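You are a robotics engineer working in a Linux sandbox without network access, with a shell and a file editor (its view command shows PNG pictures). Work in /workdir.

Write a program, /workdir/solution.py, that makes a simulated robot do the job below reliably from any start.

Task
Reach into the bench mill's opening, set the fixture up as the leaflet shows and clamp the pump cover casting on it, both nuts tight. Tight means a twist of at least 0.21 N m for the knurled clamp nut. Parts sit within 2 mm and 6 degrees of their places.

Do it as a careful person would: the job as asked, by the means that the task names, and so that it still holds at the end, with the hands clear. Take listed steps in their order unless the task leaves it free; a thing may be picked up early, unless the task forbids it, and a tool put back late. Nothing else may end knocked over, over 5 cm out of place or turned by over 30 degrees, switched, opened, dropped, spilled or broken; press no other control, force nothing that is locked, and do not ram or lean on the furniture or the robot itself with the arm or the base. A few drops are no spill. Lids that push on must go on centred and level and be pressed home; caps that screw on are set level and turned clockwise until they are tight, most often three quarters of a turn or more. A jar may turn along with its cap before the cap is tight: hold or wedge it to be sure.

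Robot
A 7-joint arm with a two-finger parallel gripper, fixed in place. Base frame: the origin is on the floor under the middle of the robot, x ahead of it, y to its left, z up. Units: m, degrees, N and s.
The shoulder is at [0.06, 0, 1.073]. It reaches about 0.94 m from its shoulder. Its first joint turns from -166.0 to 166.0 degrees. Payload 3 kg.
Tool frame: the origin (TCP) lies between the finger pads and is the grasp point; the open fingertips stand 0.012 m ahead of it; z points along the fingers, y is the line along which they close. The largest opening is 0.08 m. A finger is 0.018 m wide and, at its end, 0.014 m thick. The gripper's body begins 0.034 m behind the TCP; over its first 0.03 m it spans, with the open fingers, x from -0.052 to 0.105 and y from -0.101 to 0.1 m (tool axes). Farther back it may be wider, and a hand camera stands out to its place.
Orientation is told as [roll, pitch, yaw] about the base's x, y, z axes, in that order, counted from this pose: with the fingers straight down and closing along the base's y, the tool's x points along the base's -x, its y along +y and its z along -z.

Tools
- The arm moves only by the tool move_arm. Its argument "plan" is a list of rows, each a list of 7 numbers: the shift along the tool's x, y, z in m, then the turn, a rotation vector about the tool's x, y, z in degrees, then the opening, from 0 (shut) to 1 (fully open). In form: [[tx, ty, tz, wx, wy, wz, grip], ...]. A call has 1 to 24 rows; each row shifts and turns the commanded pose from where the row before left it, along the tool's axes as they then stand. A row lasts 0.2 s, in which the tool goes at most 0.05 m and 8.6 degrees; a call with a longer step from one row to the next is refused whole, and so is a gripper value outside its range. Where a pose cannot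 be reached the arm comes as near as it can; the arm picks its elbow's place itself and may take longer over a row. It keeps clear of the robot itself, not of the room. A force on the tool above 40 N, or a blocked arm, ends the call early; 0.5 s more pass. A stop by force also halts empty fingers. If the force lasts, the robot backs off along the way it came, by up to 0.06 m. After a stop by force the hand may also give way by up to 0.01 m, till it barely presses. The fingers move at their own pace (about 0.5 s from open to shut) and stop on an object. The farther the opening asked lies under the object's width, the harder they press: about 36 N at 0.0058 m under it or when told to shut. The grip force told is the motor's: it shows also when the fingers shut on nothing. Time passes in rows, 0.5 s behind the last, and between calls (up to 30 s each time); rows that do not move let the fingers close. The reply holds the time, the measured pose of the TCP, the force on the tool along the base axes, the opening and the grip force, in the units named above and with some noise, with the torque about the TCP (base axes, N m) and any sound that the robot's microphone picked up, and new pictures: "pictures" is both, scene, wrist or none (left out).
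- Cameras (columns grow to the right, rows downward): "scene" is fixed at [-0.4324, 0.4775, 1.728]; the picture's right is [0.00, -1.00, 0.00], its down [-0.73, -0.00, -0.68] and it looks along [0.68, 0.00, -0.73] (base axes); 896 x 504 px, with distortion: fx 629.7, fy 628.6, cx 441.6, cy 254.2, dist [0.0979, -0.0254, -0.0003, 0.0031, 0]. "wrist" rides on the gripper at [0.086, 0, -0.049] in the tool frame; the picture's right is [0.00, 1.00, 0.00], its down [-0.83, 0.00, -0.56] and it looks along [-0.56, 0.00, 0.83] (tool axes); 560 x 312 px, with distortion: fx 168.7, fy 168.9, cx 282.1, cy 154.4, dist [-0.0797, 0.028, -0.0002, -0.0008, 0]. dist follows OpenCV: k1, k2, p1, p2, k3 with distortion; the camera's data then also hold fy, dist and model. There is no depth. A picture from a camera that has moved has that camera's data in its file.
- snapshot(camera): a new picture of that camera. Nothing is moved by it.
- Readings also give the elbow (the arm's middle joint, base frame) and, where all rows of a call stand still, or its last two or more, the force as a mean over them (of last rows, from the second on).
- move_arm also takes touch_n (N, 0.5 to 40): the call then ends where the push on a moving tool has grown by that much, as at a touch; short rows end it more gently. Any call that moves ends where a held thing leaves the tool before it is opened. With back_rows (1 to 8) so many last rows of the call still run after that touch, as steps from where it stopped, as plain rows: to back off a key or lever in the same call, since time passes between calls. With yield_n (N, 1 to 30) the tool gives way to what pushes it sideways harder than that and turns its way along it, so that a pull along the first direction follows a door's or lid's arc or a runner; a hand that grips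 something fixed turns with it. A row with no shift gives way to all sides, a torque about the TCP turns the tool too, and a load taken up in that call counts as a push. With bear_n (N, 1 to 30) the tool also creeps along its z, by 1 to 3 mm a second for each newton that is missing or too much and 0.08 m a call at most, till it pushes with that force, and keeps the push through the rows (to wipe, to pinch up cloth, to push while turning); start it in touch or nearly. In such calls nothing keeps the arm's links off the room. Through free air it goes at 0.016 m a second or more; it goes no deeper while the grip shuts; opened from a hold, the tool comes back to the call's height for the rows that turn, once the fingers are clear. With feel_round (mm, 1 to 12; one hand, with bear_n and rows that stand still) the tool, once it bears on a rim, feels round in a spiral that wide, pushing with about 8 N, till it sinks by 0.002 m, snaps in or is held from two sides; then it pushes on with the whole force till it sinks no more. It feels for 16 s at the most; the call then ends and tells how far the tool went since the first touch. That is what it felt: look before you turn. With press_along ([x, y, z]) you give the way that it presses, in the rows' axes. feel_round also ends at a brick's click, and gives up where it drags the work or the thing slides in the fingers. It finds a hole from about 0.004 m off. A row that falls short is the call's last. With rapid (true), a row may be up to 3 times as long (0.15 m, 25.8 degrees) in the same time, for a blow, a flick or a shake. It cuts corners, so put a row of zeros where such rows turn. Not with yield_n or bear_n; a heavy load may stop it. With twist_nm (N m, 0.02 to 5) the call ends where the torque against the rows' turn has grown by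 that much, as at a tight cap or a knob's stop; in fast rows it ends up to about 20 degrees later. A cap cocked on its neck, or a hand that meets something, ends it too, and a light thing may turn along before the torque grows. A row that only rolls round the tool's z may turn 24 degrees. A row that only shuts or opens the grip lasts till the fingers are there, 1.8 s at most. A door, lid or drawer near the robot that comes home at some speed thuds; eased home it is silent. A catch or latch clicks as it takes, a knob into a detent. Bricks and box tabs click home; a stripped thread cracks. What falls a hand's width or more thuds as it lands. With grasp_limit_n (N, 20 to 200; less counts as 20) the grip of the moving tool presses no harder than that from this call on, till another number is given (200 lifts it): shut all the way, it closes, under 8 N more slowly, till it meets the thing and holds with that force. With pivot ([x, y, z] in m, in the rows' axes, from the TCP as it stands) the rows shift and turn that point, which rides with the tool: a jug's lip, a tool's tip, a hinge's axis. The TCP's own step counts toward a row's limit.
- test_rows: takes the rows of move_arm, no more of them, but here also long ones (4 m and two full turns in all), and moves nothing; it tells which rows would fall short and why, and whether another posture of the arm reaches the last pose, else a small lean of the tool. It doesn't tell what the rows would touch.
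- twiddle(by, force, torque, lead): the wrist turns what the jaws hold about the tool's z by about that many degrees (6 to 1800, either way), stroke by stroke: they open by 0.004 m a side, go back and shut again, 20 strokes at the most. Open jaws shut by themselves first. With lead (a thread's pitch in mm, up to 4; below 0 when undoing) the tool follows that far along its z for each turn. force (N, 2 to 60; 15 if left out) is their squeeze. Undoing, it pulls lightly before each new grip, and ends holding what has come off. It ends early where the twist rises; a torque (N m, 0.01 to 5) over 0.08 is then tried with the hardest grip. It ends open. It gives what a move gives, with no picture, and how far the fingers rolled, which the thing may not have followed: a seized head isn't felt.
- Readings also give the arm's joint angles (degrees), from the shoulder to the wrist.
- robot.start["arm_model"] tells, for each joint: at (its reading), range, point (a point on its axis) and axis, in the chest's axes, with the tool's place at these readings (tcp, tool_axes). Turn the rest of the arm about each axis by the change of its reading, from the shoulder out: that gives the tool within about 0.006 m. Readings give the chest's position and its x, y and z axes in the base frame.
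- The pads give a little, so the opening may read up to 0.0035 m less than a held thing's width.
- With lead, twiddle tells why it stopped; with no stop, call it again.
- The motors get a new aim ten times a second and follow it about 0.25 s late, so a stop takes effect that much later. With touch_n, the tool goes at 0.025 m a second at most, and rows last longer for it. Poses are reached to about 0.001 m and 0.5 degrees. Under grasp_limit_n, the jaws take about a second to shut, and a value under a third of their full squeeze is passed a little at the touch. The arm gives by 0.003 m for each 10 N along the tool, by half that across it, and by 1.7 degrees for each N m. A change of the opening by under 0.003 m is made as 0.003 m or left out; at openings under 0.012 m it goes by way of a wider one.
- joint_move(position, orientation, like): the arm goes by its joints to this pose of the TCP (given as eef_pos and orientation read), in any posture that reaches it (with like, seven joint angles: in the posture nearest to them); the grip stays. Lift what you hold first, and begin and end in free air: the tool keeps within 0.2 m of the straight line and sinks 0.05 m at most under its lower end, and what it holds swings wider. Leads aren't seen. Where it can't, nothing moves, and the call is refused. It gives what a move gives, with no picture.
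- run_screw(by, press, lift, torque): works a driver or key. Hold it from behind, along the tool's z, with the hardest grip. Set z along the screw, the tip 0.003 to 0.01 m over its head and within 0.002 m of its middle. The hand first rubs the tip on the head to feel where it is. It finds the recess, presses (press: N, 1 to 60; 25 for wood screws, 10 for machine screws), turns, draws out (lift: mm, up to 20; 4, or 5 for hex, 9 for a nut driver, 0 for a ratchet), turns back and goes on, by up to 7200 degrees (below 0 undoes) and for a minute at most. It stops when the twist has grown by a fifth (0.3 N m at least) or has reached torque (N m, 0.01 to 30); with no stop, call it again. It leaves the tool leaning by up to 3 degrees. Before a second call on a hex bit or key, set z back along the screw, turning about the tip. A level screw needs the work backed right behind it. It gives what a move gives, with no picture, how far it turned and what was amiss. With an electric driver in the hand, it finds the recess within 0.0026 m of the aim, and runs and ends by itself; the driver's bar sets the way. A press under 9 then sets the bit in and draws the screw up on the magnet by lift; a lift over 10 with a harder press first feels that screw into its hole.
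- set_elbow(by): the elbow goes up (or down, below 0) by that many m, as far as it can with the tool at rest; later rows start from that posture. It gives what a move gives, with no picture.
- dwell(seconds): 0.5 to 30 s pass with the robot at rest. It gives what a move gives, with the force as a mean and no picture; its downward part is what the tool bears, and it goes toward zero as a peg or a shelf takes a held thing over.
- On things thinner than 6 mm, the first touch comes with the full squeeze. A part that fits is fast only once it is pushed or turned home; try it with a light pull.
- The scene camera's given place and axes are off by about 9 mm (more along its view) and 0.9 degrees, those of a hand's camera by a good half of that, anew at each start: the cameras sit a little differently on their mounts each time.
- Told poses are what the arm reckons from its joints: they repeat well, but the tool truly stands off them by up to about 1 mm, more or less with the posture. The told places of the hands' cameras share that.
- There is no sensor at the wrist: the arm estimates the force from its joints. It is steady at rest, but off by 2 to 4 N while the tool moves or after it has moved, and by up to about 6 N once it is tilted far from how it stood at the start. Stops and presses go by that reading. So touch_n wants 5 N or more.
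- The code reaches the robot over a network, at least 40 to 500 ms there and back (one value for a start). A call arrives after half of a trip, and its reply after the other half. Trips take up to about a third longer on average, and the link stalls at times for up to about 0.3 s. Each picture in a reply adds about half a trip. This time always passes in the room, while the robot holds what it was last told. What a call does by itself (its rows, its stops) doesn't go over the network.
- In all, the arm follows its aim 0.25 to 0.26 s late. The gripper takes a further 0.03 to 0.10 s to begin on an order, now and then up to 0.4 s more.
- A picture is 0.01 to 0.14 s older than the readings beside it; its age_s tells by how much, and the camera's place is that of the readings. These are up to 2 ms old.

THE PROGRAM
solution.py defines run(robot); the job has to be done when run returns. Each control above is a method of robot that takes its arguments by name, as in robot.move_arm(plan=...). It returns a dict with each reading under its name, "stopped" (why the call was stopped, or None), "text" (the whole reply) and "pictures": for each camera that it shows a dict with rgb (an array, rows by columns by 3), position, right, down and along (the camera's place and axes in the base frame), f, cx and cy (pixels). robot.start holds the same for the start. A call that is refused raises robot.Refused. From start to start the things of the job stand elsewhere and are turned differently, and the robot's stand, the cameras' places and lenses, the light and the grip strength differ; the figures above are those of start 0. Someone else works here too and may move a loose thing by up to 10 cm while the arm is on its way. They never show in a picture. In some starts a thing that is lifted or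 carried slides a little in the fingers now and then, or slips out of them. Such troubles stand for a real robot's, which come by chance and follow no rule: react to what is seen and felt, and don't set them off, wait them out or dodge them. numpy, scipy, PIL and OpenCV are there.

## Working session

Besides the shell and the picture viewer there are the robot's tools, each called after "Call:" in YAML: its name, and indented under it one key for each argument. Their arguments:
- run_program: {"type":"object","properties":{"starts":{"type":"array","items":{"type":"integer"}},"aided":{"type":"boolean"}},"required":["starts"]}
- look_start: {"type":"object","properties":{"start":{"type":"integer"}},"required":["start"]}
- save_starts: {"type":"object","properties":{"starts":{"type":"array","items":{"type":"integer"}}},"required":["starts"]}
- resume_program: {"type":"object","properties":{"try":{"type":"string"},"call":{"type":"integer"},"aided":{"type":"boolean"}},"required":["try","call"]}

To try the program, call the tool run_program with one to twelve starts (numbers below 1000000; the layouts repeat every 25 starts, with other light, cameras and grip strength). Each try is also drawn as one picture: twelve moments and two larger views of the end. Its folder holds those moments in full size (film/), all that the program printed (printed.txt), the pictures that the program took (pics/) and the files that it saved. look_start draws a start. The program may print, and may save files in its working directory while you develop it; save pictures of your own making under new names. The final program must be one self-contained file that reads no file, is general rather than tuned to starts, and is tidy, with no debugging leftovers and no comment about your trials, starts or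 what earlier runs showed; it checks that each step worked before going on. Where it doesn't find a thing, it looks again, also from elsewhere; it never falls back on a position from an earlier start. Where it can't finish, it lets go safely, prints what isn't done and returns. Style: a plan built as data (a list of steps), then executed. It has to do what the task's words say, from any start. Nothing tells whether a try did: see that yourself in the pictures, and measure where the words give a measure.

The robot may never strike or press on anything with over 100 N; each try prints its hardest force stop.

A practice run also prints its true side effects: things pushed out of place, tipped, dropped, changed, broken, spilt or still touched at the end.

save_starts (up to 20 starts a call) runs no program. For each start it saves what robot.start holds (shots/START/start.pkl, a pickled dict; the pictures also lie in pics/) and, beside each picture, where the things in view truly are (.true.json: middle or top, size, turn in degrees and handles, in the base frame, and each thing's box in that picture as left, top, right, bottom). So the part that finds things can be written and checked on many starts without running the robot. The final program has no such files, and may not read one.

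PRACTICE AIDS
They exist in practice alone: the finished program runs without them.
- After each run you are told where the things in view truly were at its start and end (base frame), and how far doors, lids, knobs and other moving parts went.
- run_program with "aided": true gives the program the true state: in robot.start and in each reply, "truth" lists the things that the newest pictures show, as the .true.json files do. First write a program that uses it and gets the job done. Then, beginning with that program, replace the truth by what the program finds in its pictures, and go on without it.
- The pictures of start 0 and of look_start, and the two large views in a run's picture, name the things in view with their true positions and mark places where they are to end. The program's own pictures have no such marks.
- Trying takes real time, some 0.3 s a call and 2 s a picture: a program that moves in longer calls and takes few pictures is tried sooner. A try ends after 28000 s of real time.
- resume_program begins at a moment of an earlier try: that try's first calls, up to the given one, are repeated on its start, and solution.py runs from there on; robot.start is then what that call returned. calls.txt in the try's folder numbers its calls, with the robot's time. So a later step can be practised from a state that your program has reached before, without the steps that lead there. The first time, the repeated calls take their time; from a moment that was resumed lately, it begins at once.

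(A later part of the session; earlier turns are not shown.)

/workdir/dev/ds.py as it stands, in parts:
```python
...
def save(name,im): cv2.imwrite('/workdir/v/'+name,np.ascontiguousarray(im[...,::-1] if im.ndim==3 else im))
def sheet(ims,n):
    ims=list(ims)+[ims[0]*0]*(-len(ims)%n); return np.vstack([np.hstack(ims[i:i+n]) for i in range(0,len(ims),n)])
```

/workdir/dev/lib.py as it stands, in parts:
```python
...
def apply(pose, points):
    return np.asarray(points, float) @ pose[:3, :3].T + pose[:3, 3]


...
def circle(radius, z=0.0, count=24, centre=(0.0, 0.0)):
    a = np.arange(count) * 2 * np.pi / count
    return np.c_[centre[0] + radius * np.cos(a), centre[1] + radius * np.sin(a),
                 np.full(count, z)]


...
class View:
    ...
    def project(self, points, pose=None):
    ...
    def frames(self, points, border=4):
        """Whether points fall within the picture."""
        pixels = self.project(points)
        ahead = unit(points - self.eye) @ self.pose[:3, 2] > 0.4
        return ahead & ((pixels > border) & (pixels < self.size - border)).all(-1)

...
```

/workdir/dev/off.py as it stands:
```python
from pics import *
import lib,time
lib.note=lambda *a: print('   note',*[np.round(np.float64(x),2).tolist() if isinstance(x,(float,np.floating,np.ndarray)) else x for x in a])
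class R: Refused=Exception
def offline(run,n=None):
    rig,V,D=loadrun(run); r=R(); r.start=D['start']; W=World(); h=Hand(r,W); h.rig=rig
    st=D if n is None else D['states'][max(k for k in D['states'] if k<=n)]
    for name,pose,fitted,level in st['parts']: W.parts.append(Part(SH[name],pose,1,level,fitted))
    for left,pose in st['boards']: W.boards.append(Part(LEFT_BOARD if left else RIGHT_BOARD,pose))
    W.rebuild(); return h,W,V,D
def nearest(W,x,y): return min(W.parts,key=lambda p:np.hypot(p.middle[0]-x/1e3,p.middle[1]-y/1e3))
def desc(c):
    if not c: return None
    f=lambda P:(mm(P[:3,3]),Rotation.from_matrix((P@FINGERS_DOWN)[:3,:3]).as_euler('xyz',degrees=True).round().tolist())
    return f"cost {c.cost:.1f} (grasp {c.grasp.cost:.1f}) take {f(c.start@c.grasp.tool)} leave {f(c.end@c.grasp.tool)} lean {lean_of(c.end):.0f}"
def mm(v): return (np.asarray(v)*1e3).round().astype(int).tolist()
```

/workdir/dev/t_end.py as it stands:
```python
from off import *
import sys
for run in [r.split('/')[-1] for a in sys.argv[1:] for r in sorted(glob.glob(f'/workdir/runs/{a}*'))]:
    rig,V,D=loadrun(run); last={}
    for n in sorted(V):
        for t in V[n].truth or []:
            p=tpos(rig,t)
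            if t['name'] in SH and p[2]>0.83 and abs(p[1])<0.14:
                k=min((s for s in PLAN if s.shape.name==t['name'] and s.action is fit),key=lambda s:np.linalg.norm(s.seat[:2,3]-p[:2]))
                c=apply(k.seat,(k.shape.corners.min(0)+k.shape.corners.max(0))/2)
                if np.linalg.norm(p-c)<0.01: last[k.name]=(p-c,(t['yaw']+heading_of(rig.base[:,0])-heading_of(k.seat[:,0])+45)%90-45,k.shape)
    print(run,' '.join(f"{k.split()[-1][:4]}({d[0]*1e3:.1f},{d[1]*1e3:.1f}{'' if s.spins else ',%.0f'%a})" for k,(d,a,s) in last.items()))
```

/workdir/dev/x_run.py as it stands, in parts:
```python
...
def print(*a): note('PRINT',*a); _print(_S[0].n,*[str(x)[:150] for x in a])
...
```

Call:
run_program:
  starts: [100,101,102,103,107,108]
  aided: true

```text
start 100: the program ran to its end; ended at 1161 s after 484 calls; force stops 0; side effects: none; picture: runs/019_start100/film.png
truly, at the start (base frame, m): brass rest pad middle [0.107, 0.66, 0.742], turned -10.0 degrees; brass rest pad middle [0.05, 0.618, 0.742], turned 167.0 degrees; brass rest pad middle [0.224, 0.355, 0.742], turned -21.0 degrees; locating pin middle [0.158, 0.402, 0.75], turned 79.0 degrees; heel post middle [0.159, 0.695, 0.75], turned -97.0 degrees; strap clamp middle [0.552, 0.058, 0.751], turned 130.0 degrees; thick washer middle [0.122, 0.532, 0.755], turned 45.0 degrees; locating pin middle [0.27, 0.352, 0.75], turned 142.0 degrees; heel post middle [0.247, 0.317, 0.75], turned -55.0 degrees; strap clamp middle [0.605, 0.143, 0.751], turned 159.0 degrees; thick washer middle [0.165, 0.49, 0.755], turned 45.0 degrees; pump cover casting middle [0.753, 0.194, 0.745], turned -135.0 degrees; knurled clamp nut middle [0.609, -0.053, 0.739], turned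 100.0 degrees; knurled clamp nut middle [0.474, 0.121, 0.739], turned 160.0 degrees
truly, at the end (base frame, m): brass rest pad middle [0.449, 0.436, 0.837], turned 39.0 degrees; locating pin middle [0.434, 0.401, 0.846], turned 109.0 degrees; heel post middle [0.567, 0.318, 0.845], turned -33.0 degrees; strap clamp middle [0.546, 0.339, 0.863], turned -45.0 degrees; thick washer middle [0.546, 0.34, 0.871], turned 134.0 degrees; heel post middle [0.403, 0.482, 0.845], turned -52.0 degrees; strap clamp middle [0.423, 0.462, 0.863], turned 136.0 degrees; thick washer middle [0.425, 0.461, 0.871], turned 57.0 degrees; pump cover casting middle [0.479, 0.394, 0.864], turned -45.0 degrees; knurled clamp nut middle [0.546, 0.339, 0.883], turned 18.0 degrees; knurled clamp nut middle [0.424, 0.461, 0.883], turned 78.0 degrees; parts board middle [0.62, 0.075, 0.737], turned -47.0 degrees; parts board middle [0.204, 0.571, 0.743], turned -45.0 degrees
481 The fixture is set up and the casting is clamped.

start 101: the program ran to its end; ended at 1539 s after 857 calls; force stops 0; side effects: none; picture: runs/019_start101/film.png
truly, at the start (base frame, m): brass rest pad middle [0.236, 0.263, 0.742], turned 149.0 degrees; brass rest pad middle [0.28, 0.274, 0.742], turned -58.0 degrees; brass rest pad middle [0.136, 0.589, 0.742], turned 113.0 degrees; locating pin middle [0.096, 0.609, 0.75], turned -54.0 degrees; heel post middle [0.193, 0.638, 0.75], turned -51.0 degrees; strap clamp middle [0.474, 0.059, 0.736], turned 144.0 degrees; thick washer middle [0.109, 0.441, 0.755], turned 45.0 degrees; locating pin middle [0.29, 0.235, 0.75], turned 122.0 degrees; heel post middle [0.411, 0.124, 0.75], turned 76.0 degrees; strap clamp middle [0.581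, -0.073, 0.742], turned 131.0 degrees; thick washer middle [0.152, 0.399, 0.755], turned 45.0 degrees; pump cover casting middle [0.741, 0.14, 0.745], turned 177.0 degrees; knurled clamp nut middle [0.675, -0.064, 0.742], turned -153.0 degrees; knurled clamp nut middle [0.627, 0.055, 0.754], turned 11.0 degrees; parts board middle [0.191, 0.48, 0.743], turned -45.0 degrees
truly, at the end (base frame, m): brass rest pad middle [0.521, 0.294, 0.837], turned -125.0 degrees; brass rest pad middle [0.449, 0.366, 0.837], turned -12.0 degrees; brass rest pad middle [0.453, 0.298, 0.837], turned 61.0 degrees; locating pin middle [0.434, 0.329, 0.845], turned -21.0 degrees; heel post middle [0.403, 0.411, 0.845], turned 19.0 degrees; strap clamp middle [0.474, 0.059, 0.736], turned 144.0 degrees; thick washer middle [0.109, 0.441, 0.755], turned 45.0 degrees; locating pin middle [0.485, 0.278, 0.845], turned -157.0 degrees; heel post middle [0.466, 0.172, 0.769], turned 61.0 degrees; strap clamp middle [0.581, -0.073, 0.742], turned 131.0 degrees; thick washer middle [0.152, 0.399, 0.755], turned 45.0 degrees; pump cover casting middle [0.741, 0.14, 0.745], turned 177.0 degrees; knurled clamp nut middle [0.675, -0.064, 0.742], turned -153.0 degrees; knurled clamp nut middle [0.627, 0.055, 0.754], turned 11.0 degrees; parts board middle [0.191, 0.48, 0.743], turned -45.0 degrees; parts board middle [0.624, 0.01, 0.737], turned -47.0 degrees
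67 left rest pad: the brass rest pad left the fingers
261 right heel post: the heel post left the fingers
410 stock: missing ['heel post']
410 right heel post: no loose heel post has been found
565 stock: missing ['heel post']
565 right heel post: no loose heel post has been found
708 stock: missing ['heel post']
708 right heel post: no loose heel post has been found
854 stock: missing ['heel post']
854 right heel post: no loose heel post has been found
854 Stopped: no loose heel post has been found. Not done: right heel post, casting, left strap clamp, right strap clamp, left washer, right washer, left n

start 102: the program ran to its end; ended at 1684 s after 816 calls; force stops 2, the hardest at 40 N; side effects: none; picture: runs/019_start102/film.png
truly, at the start (base frame, m): brass rest pad middle [0.094, 0.808, 0.742], turned 58.0 degrees; brass rest pad middle [0.173, 0.394, 0.742], turned 171.0 degrees; brass rest pad middle [0.203, 0.571, 0.742], turned 21.0 degrees; locating pin middle [0.031, 0.454, 0.75], turned -62.0 degrees; heel post middle [-0.042, 0.632, 0.739], turned 44.0 degrees; strap clamp middle [0.474, 0.007, 0.742], turned -166.0 degrees; thick washer middle [0.016, 0.568, 0.755], turned 45.0 degrees; locating pin middle [0.091, 0.417, 0.75], turned 61.0 degrees; heel post middle [0.041, 0.802, 0.75], turned -174.0 degrees; strap clamp middle [0.249, 0.243, 0.736], turned 121.0 degrees; thick washer middle [0.059, 0.525, 0.755], turned 45.0 degrees; pump cover casting middle [0.648, 0.282, 0.745], turned 32.0 degrees; knurled clamp nut middle [0.553, 0.137, 0.754], turned 73.0 degrees; knurled clamp nut middle [0.49, 0.189, 0.754], turned -35.0 degrees
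truly, at the end (base frame, m): locating pin middle [0.328, 0.435, 0.846], turned -31.0 degrees; strap clamp middle [0.44, 0.374, 0.863], turned -45.0 degrees; heel post middle [0.297, 0.518, 0.845], turned 65.0 degrees; strap clamp middle [0.317, 0.497, 0.863], turned 135.0 degrees; thick washer middle [0.318, 0.496, 0.871], turned 78.0 degrees; pump cover casting middle [0.372, 0.429, 0.864], turned -44.0 degrees; knurled clamp nut middle [0.44, 0.375, 0.883], turned -10.0 degrees; knurled clamp nut middle [0.318, 0.496, 0.883], turned -14.0 degrees; parts board middle [0.486, 0.123, 0.737], turned -54.0 degrees; parts board middle [0.097, 0.607, 0.743], turned -45.0 degrees
146 left locating pin: the locating pin left the fingers
269 right locating pin: no free way for the arm
411 left strap clamp: the strap clamp is no longer where it was
479 left strap clamp: the strap clamp is no longer where it was
640 right strap clamp: the strap clamp left the fingers
813 The fixture is set up and the casting is clamped.

start 103: the program ran to its end; ended at 1333 s after 546 calls; force stops 0; side effects: none; picture: runs/019_start103/film.png
truly, at the start (base frame, m): brass rest pad middle [0.247, 0.234, 0.742], turned 53.0 degrees; brass rest pad middle [0.294, 0.236, 0.742], turned -119.0 degrees; brass rest pad middle [0.256, 0.32, 0.747], turned 92.0 degrees; locating pin middle [0.393, 0.521, 0.737], turned -49.0 degrees; heel post middle [0.19, 0.529, 0.75], turned 159.0 degrees; strap clamp middle [0.539, -0.075, 0.736], turned -61.0 degrees; thick washer middle [0.176, 0.397, 0.755], turned 41.0 degrees; locating pin middle [0.139, 0.481, 0.75], turned -28.0 degrees; heel post middle [0.377, 0.196, 0.75], turned -157.0 degrees; strap clamp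 middle [0.683, 0.014, 0.751], turned 133.0 degrees; thick washer middle [0.215, 0.352, 0.755], turned 41.0 degrees; pump cover casting middle [0.832, 0.098, 0.745], turned -20.0 degrees; knurled clamp nut middle [0.477, 0.021, 0.739], turned -164.0 degrees; knurled clamp nut middle [0.663, -0.197, 0.739], turned -22.0 degrees
truly, at the end (base frame, m): locating pin middle [0.556, 0.208, 0.846], turned -17.0 degrees; heel post middle [0.474, 0.341, 0.845], turned -87.0 degrees; strap clamp middle [0.617, 0.198, 0.863], turned -47.0 degrees; thick washer middle [0.616, 0.198, 0.871], turned 140.0 degrees; locating pin middle [0.505, 0.259, 0.846], turned 0.0 degrees; strap clamp middle [0.495, 0.32, 0.863], turned 135.0 degrees; thick washer middle [0.495, 0.32, 0.871], turned 21.0 degrees; pump cover casting middle [0.55, 0.253, 0.864], turned -45.0 degrees; knurled clamp nut middle [0.495, 0.32, 0.883], turned 102.0 degrees; knurled clamp nut middle [0.617, 0.198, 0.883], turned -117.0 degrees; parts board middle [0.668, -0.071, 0.737], turned -44.0 degrees; parts board middle [0.259, 0.431, 0.743], turned -49.0 degrees
309 right heel post: the hand met something on its way to the heel post
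323 right heel post: the hand met something on its way to the heel post
534 right nut tight: the nut did not come tight: it turns too hard, or the strokes slip, at about 0.38 N m
543 The fixture is set up and the casting is clamped.

start 107: the program ran to its end; ended at 1550 s after 654 calls; force stops 1, the hardest at 40 N; side effects: none; picture: runs/019_start107/film.png
truly, at the start (base frame, m): brass rest pad middle [0.738, 0.422, 0.742], turned -116.0 degrees; brass rest pad middle [0.538, 0.439, 0.742], turned -165.0 degrees; brass rest pad middle [0.711, 0.209, 0.738], turned 3.0 degrees; locating pin middle [0.511, 0.106, 0.75], turned 70.0 degrees; heel post middle [0.495, 0.149, 0.75], turned 145.0 degrees; strap clamp middle [0.649, -0.274, 0.751], turned 140.0 degrees; thick washer middle [0.563, 0.34, 0.755], turned 0.0 degrees; locating pin middle [0.661, 0.226, 0.75], turned 44.0 degrees; heel post middle [0.504, 0.246, 0.75], turned -174.0 degrees; strap clamp middle [0.535, 0.026, 0.736], turned 59.0 degrees; thick washer middle [0.563, 0.28, 0.755], turned 0.0 degrees; pump cover casting middle [0.767, -0.34, 0.745], turned -91.0 degrees; knurled clamp nut middle [0.553, -0.227, 0.739], turned 2.0 degrees; knurled clamp nut middle [0.852, -0.332, 0.739], turned -171.0 degrees; parts board middle [0.593, -0.325, 0.737], turned -90.0 degrees
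truly, at the end (base frame, m): brass rest pad middle [0.726, 0.041, 0.837], turned -112.0 degrees; brass rest pad middle [0.681, -0.01, 0.837], turned 69.0 degrees; locating pin middle [0.69, 0.026, 0.845], turned -66.0 degrees; heel post middle [0.726, 0.106, 0.845], turned -135.0 degrees; strap clamp middle [0.727, 0.077, 0.863], turned 90.0 degrees; thick washer middle [0.726, -0.096, 0.871], turned 95.0 degrees; locating pin middle [0.69, -0.046, 0.845], turned -52.0 degrees; heel post middle [0.726, -0.126, 0.845], turned -74.0 degrees; strap clamp middle [0.726, -0.098, 0.863], turned -90.0 degrees; thick washer middle [0.726, 0.076, 0.871], turned 30.0 degrees; pump cover casting middle [0.717, -0.01, 0.864], turned -90.0 degrees; knurled clamp nut middle [0.726, -0.096, 0.883], turned 10.0 degrees; knurled clamp nut middle [0.726, 0.076, 0.883], turned 98.0 degrees; parts board middle [0.593, -0.325, 0.737], turned -90.0 degrees; parts board middle [0.648, 0.31, 0.743], turned -90.0 degrees
443 right strap clamp: the strap clamp could not be set upright
651 The fixture is set up and the casting is clamped.

start 108: the program ran to its end; ended at 1207 s after 536 calls; force stops 0; side effects: none; picture: runs/019_start108/film.png
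truly, at the start (base frame, m): brass rest pad middle [0.069, 0.83, 0.742], turned 75.0 degrees; brass rest pad middle [-0.002, 0.563, 0.742], turned -98.0 degrees; brass rest pad middle [0.055, 0.711, 0.742], turned 47.0 degrees; locating pin middle [0.209, 0.383, 0.75], turned -121.0 degrees; heel post middle [0.172, 0.397, 0.75], turned -118.0 degrees; strap clamp middle [0.656, 0.381, 0.736], turned 63.0 degrees; thick washer middle [0.052, 0.603, 0.755], turned 45.0 degrees; locating pin middle [0.148, 0.79, 0.75], turned 55.0 degrees; heel post middle [0.054, 0.762, 0.75], turned -125.0 degrees; strap clamp middle [0.669, 0.126, 0.744], turned -57.0 degrees; thick washer middle [0.094, 0.561, 0.755], turned 45.0 degrees; pump cover casting middle [0.715, 0.281, 0.745], turned 141.0 degrees; knurled clamp nut middle [0.623, 0.087, 0.739], turned 112.0 degrees; knurled clamp nut middle [0.446, 0.098, 0.739], turned 81.0 degrees
truly, at the end (base frame, m): strap clamp middle [0.475, 0.409, 0.863], turned -45.0 degrees; thick washer middle [0.475, 0.41, 0.871], turned 133.0 degrees; locating pin middle [0.414, 0.42, 0.846], turned 39.0 degrees; heel post middle [0.496, 0.389, 0.845], turned -16.0 degrees; strap clamp middle [0.353, 0.532, 0.863], turned 135.0 degrees; pump cover casting middle [0.408, 0.465, 0.864], turned -45.0 degrees; knurled clamp nut middle [0.354, 0.532, 0.883], turned 115.0 degrees; knurled clamp nut middle [0.475, 0.41, 0.883], turned -19.0 degrees; parts board middle [0.558, 0.16, 0.737], turned -33.0 degrees; parts board middle [0.133, 0.642, 0.743], turned -45.0 degrees
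533 The fixture is set up and the casting is clamped.
```

```bash
cd /workdir/dev; python t_end.py 019 2>&1 | cut -c1-400; cat lg; ./lg 019_start101 245 275 220
```

```text
019_start100 pad(-1.7,-0.4) pad(-1.9,-0.2) pad(-1.4,0.5) pin(-1.1,0.6) pin(-2.0,-0.3) post(-1.6,-0.3) post(-2.1,-0.3) cast(-0.6,-0.2,-0) clam(-1.6,0.4,1) clam(-2.0,0.4,-0) wash(-0.9,-0.7) wash(-1.3,0.2) stud(-1.6,-0.0) stud(-2.0,-0.6)
019_start101 pad(0.5,-0.4) pad(0.4,-0.2) pad(0.2,-0.3) pin(-0.3,-0.9) pin(-0.3,-1.0) post(-0.2,-1.0)
019_start102 pad(1.3,-0.4) pad(1.0,-0.3) pad(0.9,-0.2) pin(0.5,-0.9) pin(1.0,-0.3) post(1.5,-0.4) post(0.7,-0.3) cast(0.9,-0.2,1) clam(0.7,-0.4,-0) clam(0.1,-0.3,-0) wash(0.7,-0.8) wash(0.1,0.1) stud(0.7,-0.8) stud(0.9,-0.6)
019_start103 pad(0.1,0.5) pad(-0.3,0.7) pad(-0.4,0.8) pin(-0.0,0.8) pin(-0.3,0.7) post(0.3,0.6) post(-0.6,0.7) cast(1.1,0.8,-0) clam(0.2,-0.1,-0) clam(-0.4,1.4,-2) wash(0.2,0.9) wash(-1.1,1.1) stud(0.2,0.9) stud(-0.4,0.4)
019_start107 pad(-0.5,0.5) pad(-0.3,0.5) pad(-0.4,0.5) pin(-0.5,0.5) pin(-0.4,0.5) post(-0.6,0.5) post(-0.2,0.5) cast(0.3,0.6,0) clam(0.5,0.5,0) clam(-0.3,-0.5,0) wash(-0.5,0.5) wash(-0.3,0.5) stud(-0.5,0.5) stud(-0.3,0.5)
019_start108 pad(-0.0,-0.1) pad(0.4,-0.7) pad(0.3,-0.7) pin(0.6,-0.6) pin(-0.3,-0.0) post(0.1,-0.1) post(-0.4,-0.0) cast(1.1,0.1,-0) clam(0.1,-0.8,-0) clam(-1.1,-0.0,-0) wash(0.8,-0.5) wash(-0.4,-0.3) stud(0.8,-0.5) stud(-0.4,-0.3)
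#!/bin/bash
# lg RUN from to : compact call log
f=$(ls -d /workdir/runs/$1*|head -1)/calls.log
awk -v a=$2 -v b=$3 '/^[0-9]/{n=$1} n>=a&&n<=b' $f | sed -E "s/STOP stopped in row/STOP/; s/move_arm //; s/joint_move \{\}/J/; s/; the commanded.*//; s/'//g; s/: the force on the tool changed by as much as was asked/ touch/; s/ t=[0-9]+//; s/ M=\[[^]]*\]//; s/press_along: 3/pa/; s/press_along: \[[^]]*\]/pa/; s/, /,/g" | grep -v "mean force" | grep -v " snap$" | cut -c1-${4:-170}
245 J p=[-0.3,115.6,921.5] o=[-0.0,0.3,89.7] F=[-1.3,1.6,0.2] gap=30.0 
246 J p=[-100.1,31.7,918.8] o=[-0.1,0.0,0.1] F=[-1.3,1.0,2.2] gap=30.0 
247 J p=[-156.2,-51.9,856.8] o=[-0.2,-0.2,39.9] F=[0.1,2.3,1.6] gap=30.0 
248 J p=[-155.8,-51.3,836.5] o=[0.0,0.1,39.9] F=[-1.0,2.1,0.8] gap=30.0 
250 J p=[-195.3,-110.8,818.5] o=[0.0,-0.2,-99.9] F=[-1.0,1.6,0.7] gap=30.0 
   # plan heel post [-198.05,-93.55,750.5] 0.0 0.52 1.4
252 {plan: 1} p=[-195.3,-110.6,818.5] o=[0.0,-0.2,-99.8] F=[-0.8,1.6,0.7] gap=35.1 
253 J p=[-197.9,-93.7,827.2] o=[0.1,0.2,-36.5] F=[-1.7,0.6,-0.4] gap=35.1 
254 J p=[-197.6,-93.7,807.6] o=[0.1,0.2,-36.6] F=[-0.8,1.9,-0.1] gap=35.1 
   # last 1.0 0.59 0.6
256 {plan: 1,touch_n: 8} p=[-198.8,-93.5,787.3] o=[0.1,0.2,-36.7] F=[-0.6,2.1,1.5] gap=35.1 
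257 {plan: 9,touch_n: 7} p=[-198.1,-94.0,762.4] o=[0.1,0.2,-36.6] F=[-0.6,1.8,0.6] gap=35.1 
258 {plan: 1} p=[-198.1,-94.0,762.6] o=[0.1,0.2,-36.6] F=[-0.7,1.7,0.6] gap=17.2 
259 {plan: 4} p=[-198.5,-93.7,792.3] o=[0.1,0.2,-36.6] F=[-1.0,1.1,-0.1] gap=17.2 
260 J p=[-198.6,-93.7,859.9] o=[0.1,0.2,-36.6] F=[-1.5,1.2,-0.7] gap=17.2 
261 J p=[-101.4,-104.3,908.8] o=[-0.1,0.3,-1.0] F=[-0.4,1.6,0.3] gap=0.0 STOP the held thing left the tool
   # PRINT right heel post: the heel post left the fingers
262 {plan: 1} p=[-101.5,-104.5,908.8] o=[-0.1,0.3,-1.1] F=[-0.4,1.7,0.3] gap=8.2 
263 {plan: 7,touch_n: 15} p=[-101.8,-104.5,938.7] o=[-0.1,0.3,-1.1] F=[-1.1,1.3,0.2] gap=8.2 
264 J p=[-202.4,-124.1,881.0] o=[-0.1,17.1,-0.1] F=[-1.2,0.6,1.2] gap=8.2 
266 J p=[-138.8,-321.8,872.0] o=[0.4,34.1,40.2] F=[-0.8,-0.4,0.1] gap=8.2 
268 J p=[-43.7,-251.8,871.9] o=[0.2,33.9,60.0] F=[-1.1,-1.0,0.8] gap=8.2 
270 J p=[-44.1,-251.8,891.5] o=[0.2,33.8,59.8] F=[-0.3,-0.4,0.2] gap=8.2 
271 J p=[-100.3,-298.8,926.4] o=[0.0,-0.1,-0.1] F=[-0.2,1.5,0.6] gap=8.2 
272 J p=[76.8,-345.7,901.5] o=[0.1,16.9,60.0] F=[-0.7,0.3,1.3] gap=8.2 
273 J p=[76.7,-346.2,882.1] o=[0.0,16.9,59.9] F=[-0.8,-0.4,0.4] gap=8.2 
275 J p=[-39.1,-427.8,881.1] o=[-0.2,17.0,39.8] F=[-2.7,-0.7,0.1] gap=8.2 
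```

```bash
cd /workdir/dev; cat src/g_vision.py
```

```text
# ---------------------------------------------------------------- matching shapes to pictures

FREE = np.array([0.01, 0.01, 0.01, 0.3, 0.3, 0.3])
LEVEL = FREE * [1, 1, 1e-5, 1e-5, 1e-5, 1]
STEPS = np.arange(-12, 13) / 12
COMPASS = circle(1.0, 0.0, 16)[:8]


class Outline:
    """The edges of a posed shape that a view should show, and the picture's edges near them."""

    def __init__(self, shape, pose, view, blockers, search):
        eye = apply(inverse(pose), view.eye)
        middle, span, one, other = shape.edges.swapaxes(0, 1)
        facing = [((eye - middle) * normal).sum(1) > 0 for normal in (one, other)]
        rim = facing[0] != facing[1]
        keep = np.flatnonzero(rim | (facing[0] & facing[1] & shape.edge_sharp))
        keep = keep[~shape.solids.hide(eye, middle[keep])]
        points = apply(pose, middle[keep])
        shown = view.frames(points) & ~blockers.hide(view.eye, points)
        self.share = shown.mean() if len(shown) else 0.0
        keep, self.points = keep[shown], points[shown]
        if len(keep) < 8:
            self.share = 0.0
            return
        pixels = view.project(self.points)
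        self.lens = np.stack([view.project(self.points + 1e-4 * axis) - pixels
                              for axis in np.eye(3)], 2) / 1e-4
        along = np.einsum("nij,nj->ni", self.lens, span[keep] @ pose[:3, :3].T)
        outward = unit(one[keep] + other[keep])
        across = unit(along) @ [[0, 1], [-1, 0]]
        side = np.einsum("ni,nij,nj->n", across, self.lens, outward @ pose[:3, :3].T)
        across *= np.where(side < 0, -1, 1)[:, None]
        self.pull = np.einsum("ni,nij->nj", across, self.lens)
        self.weight = np.linalg.norm(along, axis=1) * np.where(rim[keep], 1.0, 0.6)
        self.offsets = STEPS * max(3.0, search * np.median(np.linalg.norm(self.pull, axis=1)))
        lines = pixels[:, None] + self.offsets[:, None] * across[:, None]
        self.likely = self.edge_profile(view, lines, across)
        if shape.painted:
            beyond = middle[keep] + 0.0008 * outward
            outer = rim[keep] & shape.edge_painted[keep] & ~shape.painted.hide(eye, 2 * beyond - eye)
            inner_ink, outer_ink = (read(view.inks[shape.colour], lines + way * across[:, None])
                                    for way in (-2, 2))
            fits = inner_ink * (1 - 0.6 * outer_ink)
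            self.likely *= np.where(outer[:, None], 0.15 + 0.85 * fits, 1)
        else:
            inside, outside = (read(view.pallor, lines + way * across[:, None]) for way in (-3, 2))
            self.likely += 0.7 * (1 - self.likely) * ramp(inside - outside, 0.02, 0.08) * rim[keep, None]

    def edge_profile(self, view, lines, across):
        """Along each line, how surely an edge of the right direction crosses there."""
        x, y = (read(slope, lines) for slope in view.slopes)
        c, s = across.T[:, :, None, None]
        power = np.maximum(((x * c + y * s) ** 2 - (y * c - x * s) ** 2).sum(2), 1e-6)
        width = 2 * int(np.ceil(1.0 / (self.offsets[1] - self.offsets[0]))) + 1
        return power / (power + 1) * (power / ndimage.maximum_filter1d(power, width, 1)) ** 4

    def agreement(self):
        near = np.exp(-0.5 * (self.offsets / 0.8) ** 2)
        return (self.likely * near).max(1)


class Matcher:
    """Fits poses of a shape to the edges in some views."""

    def __init__(self, world, shape, views, hiding=()):
        self.shape, self.views = shape, views
        fixed = world.solids.each + [planes for part in hiding for planes in part.planes()]
        self.blockers = [Solids(view.hand + fixed) for view in views]

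    def outlines(self, pose, search):
        outlines = [Outline(self.shape, pose, view, blockers, search)
                    for view, blockers in zip(self.views, self.blockers)]
        return [outline for outline in outlines if outline.share > 0.15]

    def share(self, pose):
        """How much of the shape is in plain view, summed over the views."""
        return sum(outline.share for outline in self.outlines(pose, 0.0))

    def score(self, pose):
        """The share of the shape's edges that the pictures bear out, on all of its sides."""
        outlines = self.outlines(pose, 0.0)
        if not outlines:
            return 0.0
        shares = np.array([o.share for o in outlines])
        pulls = [(unit(o.pull) @ COMPASS.T) ** 2 * o.weight[:, None] / o.weight.sum() for o in outlines]
        borne = np.array([o.agreement() @ p for o, p in zip(outlines, pulls)])
        shown = np.array([p.sum(0) for p in pulls])
        weakest_side = np.min(shares @ borne / (shares @ shown))
        each_view = np.exp(np.average(np.log(borne.sum(1) / shown.sum(1) + 0.01), weights=shares))
        return float((weakest_side + each_view) / 2 * min(1.0, shares.sum() / 0.6))

    def refine(self, pose, freedom, searches, axes=np.eye(3), pivot=None):
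        """Moves a pose onto the pictures' edges; freedom gives its play along and about axes."""
        for search in searches:
            outlines = self.outlines(pose, search)
            if not outlines:
                break
            middle = apply(pose, self.shape.middle if pivot is None else pivot)
            lever = np.vstack([np.c_[o.pull @ axes, np.cross(o.points - middle, o.pull) @ axes]
                               for o in outlines]) * freedom
            likely = np.vstack([o.likely for o in outlines])
            offsets = np.vstack([np.tile(o.offsets, (len(o.likely), 1)) for o in outlines])
            weight = np.concatenate([o.weight for o in outlines])
            step = np.zeros(6)
            for spread in (0.6, 0.45, 0.35, 0.28, 0.22, 0.22):
                sigma = spread * offsets[:, -1:]
                belief = likely * np.exp(-0.5 * ((offsets - (lever @ step)[:, None]) / sigma) ** 2)
                total = belief.sum(1) + 1e-9
                trust = weight * total / (total + 0.5) / sigma[:, 0] ** 2
                aim = (belief * offsets).sum(1) / total
                step = np.linalg.solve((lever.T * trust) @ lever + 4 * np.eye(6), lever.T @ (trust * aim))
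            move = (step * freedom).reshape(2, 3) @ axes.T
            pose = shift(middle + move[0]) @ twist(move[1]) @ shift(-middle) @ pose
        return pose


def posed(shape, middle, yaw=0.0, tilt=0.0, roll=0.0):
    return shift(middle) @ turn(Z, yaw) @ turn(Y, tilt) @ turn(X, roll) @ shift(-shape.middle)


def set_on(shape, pose, floor):
    """The pose moved up or down until the shape's lowest point is at a height."""
    return shift(0, 0, floor - apply(pose, shape.corners)[:, 2].min()) @ pose


def uneven(world, point, radius, others=()):
    """Whether anything near a point could keep a part from resting level."""
    around = np.vstack([point + circle(radius * k, 0, 16) for k in (0.5, 1.0)])
    return bool(np.ptp(world.floor_under(around)) > 0 or abs(point[1] - BENCH_RIGHT) < radius
                or any(part.distance(around).min() < 0.002 for part in others))


def misfit(world, shape, pose, others):
    """How far a pose sinks into the furniture or other parts, or floats over them."""
    points = apply(pose, shape.points)
    lowest = min(thing.distance(points).min() for thing in (world, *others))
    on_peg = shape is WASHER and any(np.linalg.norm(peg - pose[:3, 3]) < 0.004 for peg in world.pegs)
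    return 0.0 if on_peg else abs(float(lowest))


def resting_poses(world, shape, point, others):
    """How a shape might rest at a point: pairs of a pose and the play that it has."""
    floors = set(world.floor_under(point + circle(0.007, 0, 8)).tolist())
    tops = [apply(part.pose, lump) for part in others if part.fitted for lump in part.shape.lumps]
    floors |= {round(top[:, 2].max(), 4) for top in tops
               if np.linalg.norm((top - point)[:, :2], axis=1).min() < max(shape.reach, np.ptp(top[:, 0]) / 2)}
    if shape is WASHER:
        floors = {peg[2] for peg in world.pegs if np.linalg.norm((peg - point)[:2]) < 0.01} or floors
    yaws = range(0, 360, 30 if shape.spins else 20)
    level, leaning = [(0, 0, 0)] if shape.spins else [(yaw, 0, 0) for yaw in yaws], []
    if shape in (PAD, PIN, POST, NUT):
        level += [(yaw, 90, 0) for yaw in yaws] + [(0, 180, 0)] * (shape in (PAD, NUT))
    if shape is NUT:
        level += [(yaw, 46, 0) for yaw in yaws]
    if shape is CLAMP:
        level += [(yaw, 0, 90) for yaw in yaws]
    if shape is NUT and uneven(world, point, shape.reach, others):
        leaning = [(yaw, tilt, 0) for yaw in range(0, 360, 45) for tilt in (45, 135)]
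    if shape is CLAMP and uneven(world, point, shape.reach, others):
        leaning = [(yaw, 0, roll) for yaw in yaws for roll in (-42, 42)]
    poses = [(set_on(shape, posed(shape, point, *angles), floor), freedom) for floor in floors
             for group, freedom in ((level, LEVEL), (leaning, FREE)) for angles in group]
    if shape is PIN:
        poses += [(pose @ shift(0, 0, along), freedom) for pose, freedom in poses
                  for along in (-0.013, 0.013) if lean_of(pose) > 45]
    return poses


def match(world, shape, point, views, others=(), earlier=()):
    """The part of a shape that best explains the pictures near a point.

    Earlier poses are tried too, and are trusted to have something to rest on.
    """
    others = [part for part in others if part.distance(point) < 0.08]
    matcher = Matcher(world, shape, views, others)

    def rated(pose, level, leeway=0.0025):
        excess = max(0, misfit(world, shape, pose, others) - leeway)
        return Part(shape, pose, matcher.score(pose) - 40 * excess - (300 * excess) ** 2, level)

    wide = max(0.007, shape.reach / 2.5)
    trials = [rated(matcher.refine(pose, freedom, [wide, wide / 2]), freedom is LEVEL, 0.006)
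              for pose, freedom in resting_poses(world, shape, point, others)]
    trials.sort(key=lambda part: -part.score)
    found = []
    for trial in [t for t in trials if t.level][:4] + [t for t in trials if not t.level][:3]:
        pose = matcher.refine(trial.pose, LEVEL if trial.level else FREE, [wide / 2, 0.003, 0.0])
        if trial.level:
            found.append(rated(pose, True))
        if shape is not WASHER and uneven(world, apply(pose, shape.middle), shape.reach, others):
            found.append(rated(matcher.refine(pose, FREE, [0.006, 0.003, 0.0, 0.0]), False))
    for part in earlier:
        pose = matcher.refine(part.pose, LEVEL if part.level else FREE, [0.004, 0.002, 0.0])
        found.append(rated(pose, part.level, 1.0 if gap_between(pose, part.pose)[0] < 0.004 else 0.0025))
    best = max(found, key=lambda part: part.score)
    plain = [part for part in found if part.level and (part.score > best.score - 0.03 or (
        np.linalg.norm(part.middle - best.middle) < 0.003
        and angle_between(part.pose[:, 2], best.pose[:, 2]) < (10 if shape.spins else 3.5)))]
    return max(plain, key=lambda part: part.score, default=best)


def ink_maps(world, views, grid):
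    """For each colour, how well the views agree that it is at each point of a grid."""
    sums, weights = {}, np.full(grid.shape[:2], 10.0)
    for view in views:
        distance = np.linalg.norm(grid - view.eye, axis=-1)
        shown = view.frames(grid) & (distance < 0.4)
        if shown.any():
            shown[shown] = ~Solids(view.hand + world.solids.each).hide(view.eye, grid[shown])
        weight = shown / np.maximum(distance, 0.2) ** 4
        weights += weight
        for colour, ink in view.inks.items():
            sums[colour] = sums.get(colour, 0) + weight * view.sample(ink, grid)
    return {colour: np.float32(total / weights) for colour, total in sums.items()}


def blobs(ink, grid, size):
    """Points of a grid where an ink gathers in spots of about a size, the clearest first."""
    cells = size / (grid[1, 0, 0] - grid[0, 0, 0])
    near, around = (cv2.GaussianBlur(ink, (0, 0), cells * k) for k in (0.6, 1.8))
    spots = near - 0.7 * around
    peaks = (spots == ndimage.maximum_filter(spots, int(cells) * 2 + 3)) & (spots > 0.04)
    return grid[peaks][np.argsort(-spots[peaks])]


def best_views(world, views, point, count=3):
    """The nearest views that show a point."""
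    shown = [view for view in views if view.frames(point)
             and not Solids(view.hand + world.solids.each).hide(view.eye, point)[0]]
    return sorted(shown, key=lambda view: np.linalg.norm(view.eye - point))[:count]


def find_boards(world, views):
    """Fits the two loose parts boards, which lie left and right of the mill."""
    world.boards = []
    world.rebuild()
    grid = level_grid(np.arange(-0.33, 0.14, 0.005), np.arange(-0.56, 0.56, 0.005), BOARD_Z)
    white = cv2.GaussianBlur(ink_maps(world, views, grid)["white"], (0, 0), 10)
    for shape, side in ((LEFT_BOARD, 1), (RIGHT_BOARD, -1)):
        point = grid.reshape(-1, 3)[np.argmax(white * (side * grid[..., 1] > MILL_SIDE))]
        matcher = Matcher(world, shape, best_views(world, views, point, 4))
        poses = [matcher.refine(shift(point[0], point[1], BENCH_Z) @ turn(Z, yaw), LEVEL,
                                [0.03, 0.02, 0.008, 0.003, 0.0]) for yaw in range(-45, 46, 15)]
        pose = max(poses, key=matcher.score)
        if matcher.score(pose) > 0.2:
            world.boards.append(Part(shape, pose, matcher.score(pose)))
    world.rebuild()


def bench_colour(views):
    """The logarithm of the bench's colour, from a strip of it that is mostly bare."""
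    strip = level_grid(np.arange(-0.24, 0.1, 0.01), np.arange(0.42, 0.55, 0.01), BENCH_Z)
    return np.log(np.median(np.vstack([view.sample(view.rgb, strip)[view.frames(strip)]
                                       for view in views]), 0) + 12)


class Chart:
    """Where some views show each colour of part, on the bench and perhaps in the mill."""

    def __init__(self, world, views, inside_mill):
        self.world, self.inside_mill = world, inside_mill
        self.grid = level_grid(np.arange(-0.29, 0.2, 0.003), np.arange(-0.58, 0.62, 0.003), 0.0)
        floor = world.floor_under(self.grid)
        self.grid[..., 2] = floor + 0.012
        self.searched = (((floor <= BOARD_Z) | inside_mill) & (self.grid[..., 0] > BENCH_FRONT - 0.003)
                         & (world.distance(self.grid + 0.006 * Z) > 0.002))
        self.inks = ink_maps(world, views, self.grid)

    def spots(self, shape):
        """Points where a part of a shape may be, the likeliest first."""
        size = shape.reach / 2.5 if shape.painted else 0.009
        points = [point for point in blobs(self.inks[shape.colour] * self.searched, self.grid, size)
                  if all(part.distance(point) > 0.005 for part in self.world.parts)]
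        marks = self.world.pegs + [np.r_[xy, PLATE_Z] for xy in STUDS + PIN_HOLES]
        for board in self.world.boards:
            marks += [*apply(board.pose, board.shape.holes[:, :3]), *apply(board.pose, board.shape.corners)]
        if not shape.painted:
            points.sort(key=lambda p: any(np.linalg.norm((mark - p)[:2]) < 0.011 for mark in marks))
        if shape is WASHER:
            points = [peg + 0.003 * Z for peg in self.world.pegs] + points
        return points
```

```bash
cd /workdir/dev; cat off.py pics.py; grep -n "snap" ../runs/019_start101/calls.log | awk -F'[: ]' '$2>262 && $2<410 {printf "%s ",$2}'; ./lg 019_start101 276 410 150 | grep -v "^[0-9]* J" | head
```

```text
from pics import *
import lib,time
lib.note=lambda *a: print('   note',*[np.round(np.float64(x),2).tolist() if isinstance(x,(float,np.floating,np.ndarray)) else x for x in a])
class R: Refused=Exception
def offline(run,n=None):
    rig,V,D=loadrun(run); r=R(); r.start=D['start']; W=World(); h=Hand(r,W); h.rig=rig
    st=D if n is None else D['states'][max(k for k in D['states'] if k<=n)]
    for name,pose,fitted,level in st['parts']: W.parts.append(Part(SH[name],pose,1,level,fitted))
    for left,pose in st['boards']: W.boards.append(Part(LEFT_BOARD if left else RIGHT_BOARD,pose))
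    W.rebuild(); return h,W,V,D
def nearest(W,x,y): return min(W.parts,key=lambda p:np.hypot(p.middle[0]-x/1e3,p.middle[1]-y/1e3))
def desc(c):
    if not c: return None
    f=lambda P:(mm(P[:3,3]),Rotation.from_matrix((P@FINGERS_DOWN)[:3,:3]).as_euler('xyz',degrees=True).round().tolist())
    return f"cost {c.cost:.1f} (grasp {c.grasp.cost:.1f}) take {f(c.start@c.grasp.tool)} leave {f(c.end@c.grasp.tool)} lean {lean_of(c.end):.0f}"
def mm(v): return (np.asarray(v)*1e3).round().astype(int).tolist()
"""pics.py RUN n n n ... : sheet of the snapshots with those call numbers"""
import sys,glob; from ds import *
def loadrun(r):
    r=glob.glob(f'/workdir/runs/{r}*')[0]; D=pickle.load(open(r+'/log.pkl','rb')); rig=Rig(*D['rig']); V={}
    for n,p,t,o in D['pics']:
        v=View(p,rig,p['rgb'].shape[1]<800); v.opening=o; v.truth=t; V[n]=v
    return rig,V,D
if __name__=='__main__':
    rig,V,D=loadrun(sys.argv[1]); ims=[]
    for a in sys.argv[2:]:
        n=min(V,key=lambda k:abs(k-int(a))); im=u8(V[n].rgb).copy(); cv2.putText(im,str(n),(4,16),0,0.6,(255,255,0),1); ims.append(im)
    save('a.png',sheet(ims,2 if len(ims)<5 else 3))
265 267 269 274 276 281 283 285 287 289 291 293 296 298 300 302 304 309 311 313 317 319 321 323 328 333 336 340 342 346 348 350 352 354 357 359 361 363 365 367 369 371 373 376 378 380 382 384 386 388 390 392 395 397 399 402 404 406 408    # stock casting[46,-316]/0/0.61 clamp[-199,-183]/0/0.67 clamp[-216,-353]/44/0.62 nut[-144,-413]/46/0.58 nut[-94,-294]/0/0.74 washer[-187,346]/0/0.5
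   # PRINT stock: missing [heel post]
   # PRINT right heel post: no loose heel post has been found
```

```bash
cd /workdir/dev; cat > /tmp/a.py <<'E'
import sys; sys.path.insert(0,'/workdir/dev')
from off import *
h,W,V,D=offline('019_start101',410)
t=[t for v in V.values() for t in v.truth or [] if t['name']=='heel post' and abs(t['centre'][2]-0.769)<0.003][-1]
print(t); p=apply(h.rig.base,t['centre']); print(p)
c=sorted([(np.linalg.norm(v.eye-p),n) for n,v in V.items() if n>262 and v.frames(p)])[:6]; print(c)
ims=[]
for d,n in c[:4]:
    im=u8(V[n].rgb).copy(); u=V[n].project(p); cv2.circle(im,tuple(int(x) for x in np.ravel(u)),25,(255,255,0),1); ims.append(cv2.resize(im,None,fx=1.5,fy=1.5))
save('a.png',sheet(ims,2))
E
python /tmp/a.py
```

```text
{'name': 'heel post', 'centre': [0.466, 0.172, 0.769], 'size': [0.018, 0.018, 0.041], 'yaw': 61.0, 'tilt': 90, 'foot_top_z': [0.756, 0.782]}
[-0.1247313  -0.09851504  0.769     ]
[(np.float64(0.14228282191355973), 565), (np.float64(0.14776878723122505), 787), (np.float64(0.15308424555136968), 402), (np.float64(0.15628711327893827), 348), (np.float64(0.15657056281098944), 688), (np.float64(0.15721230698638206), 642)]
```

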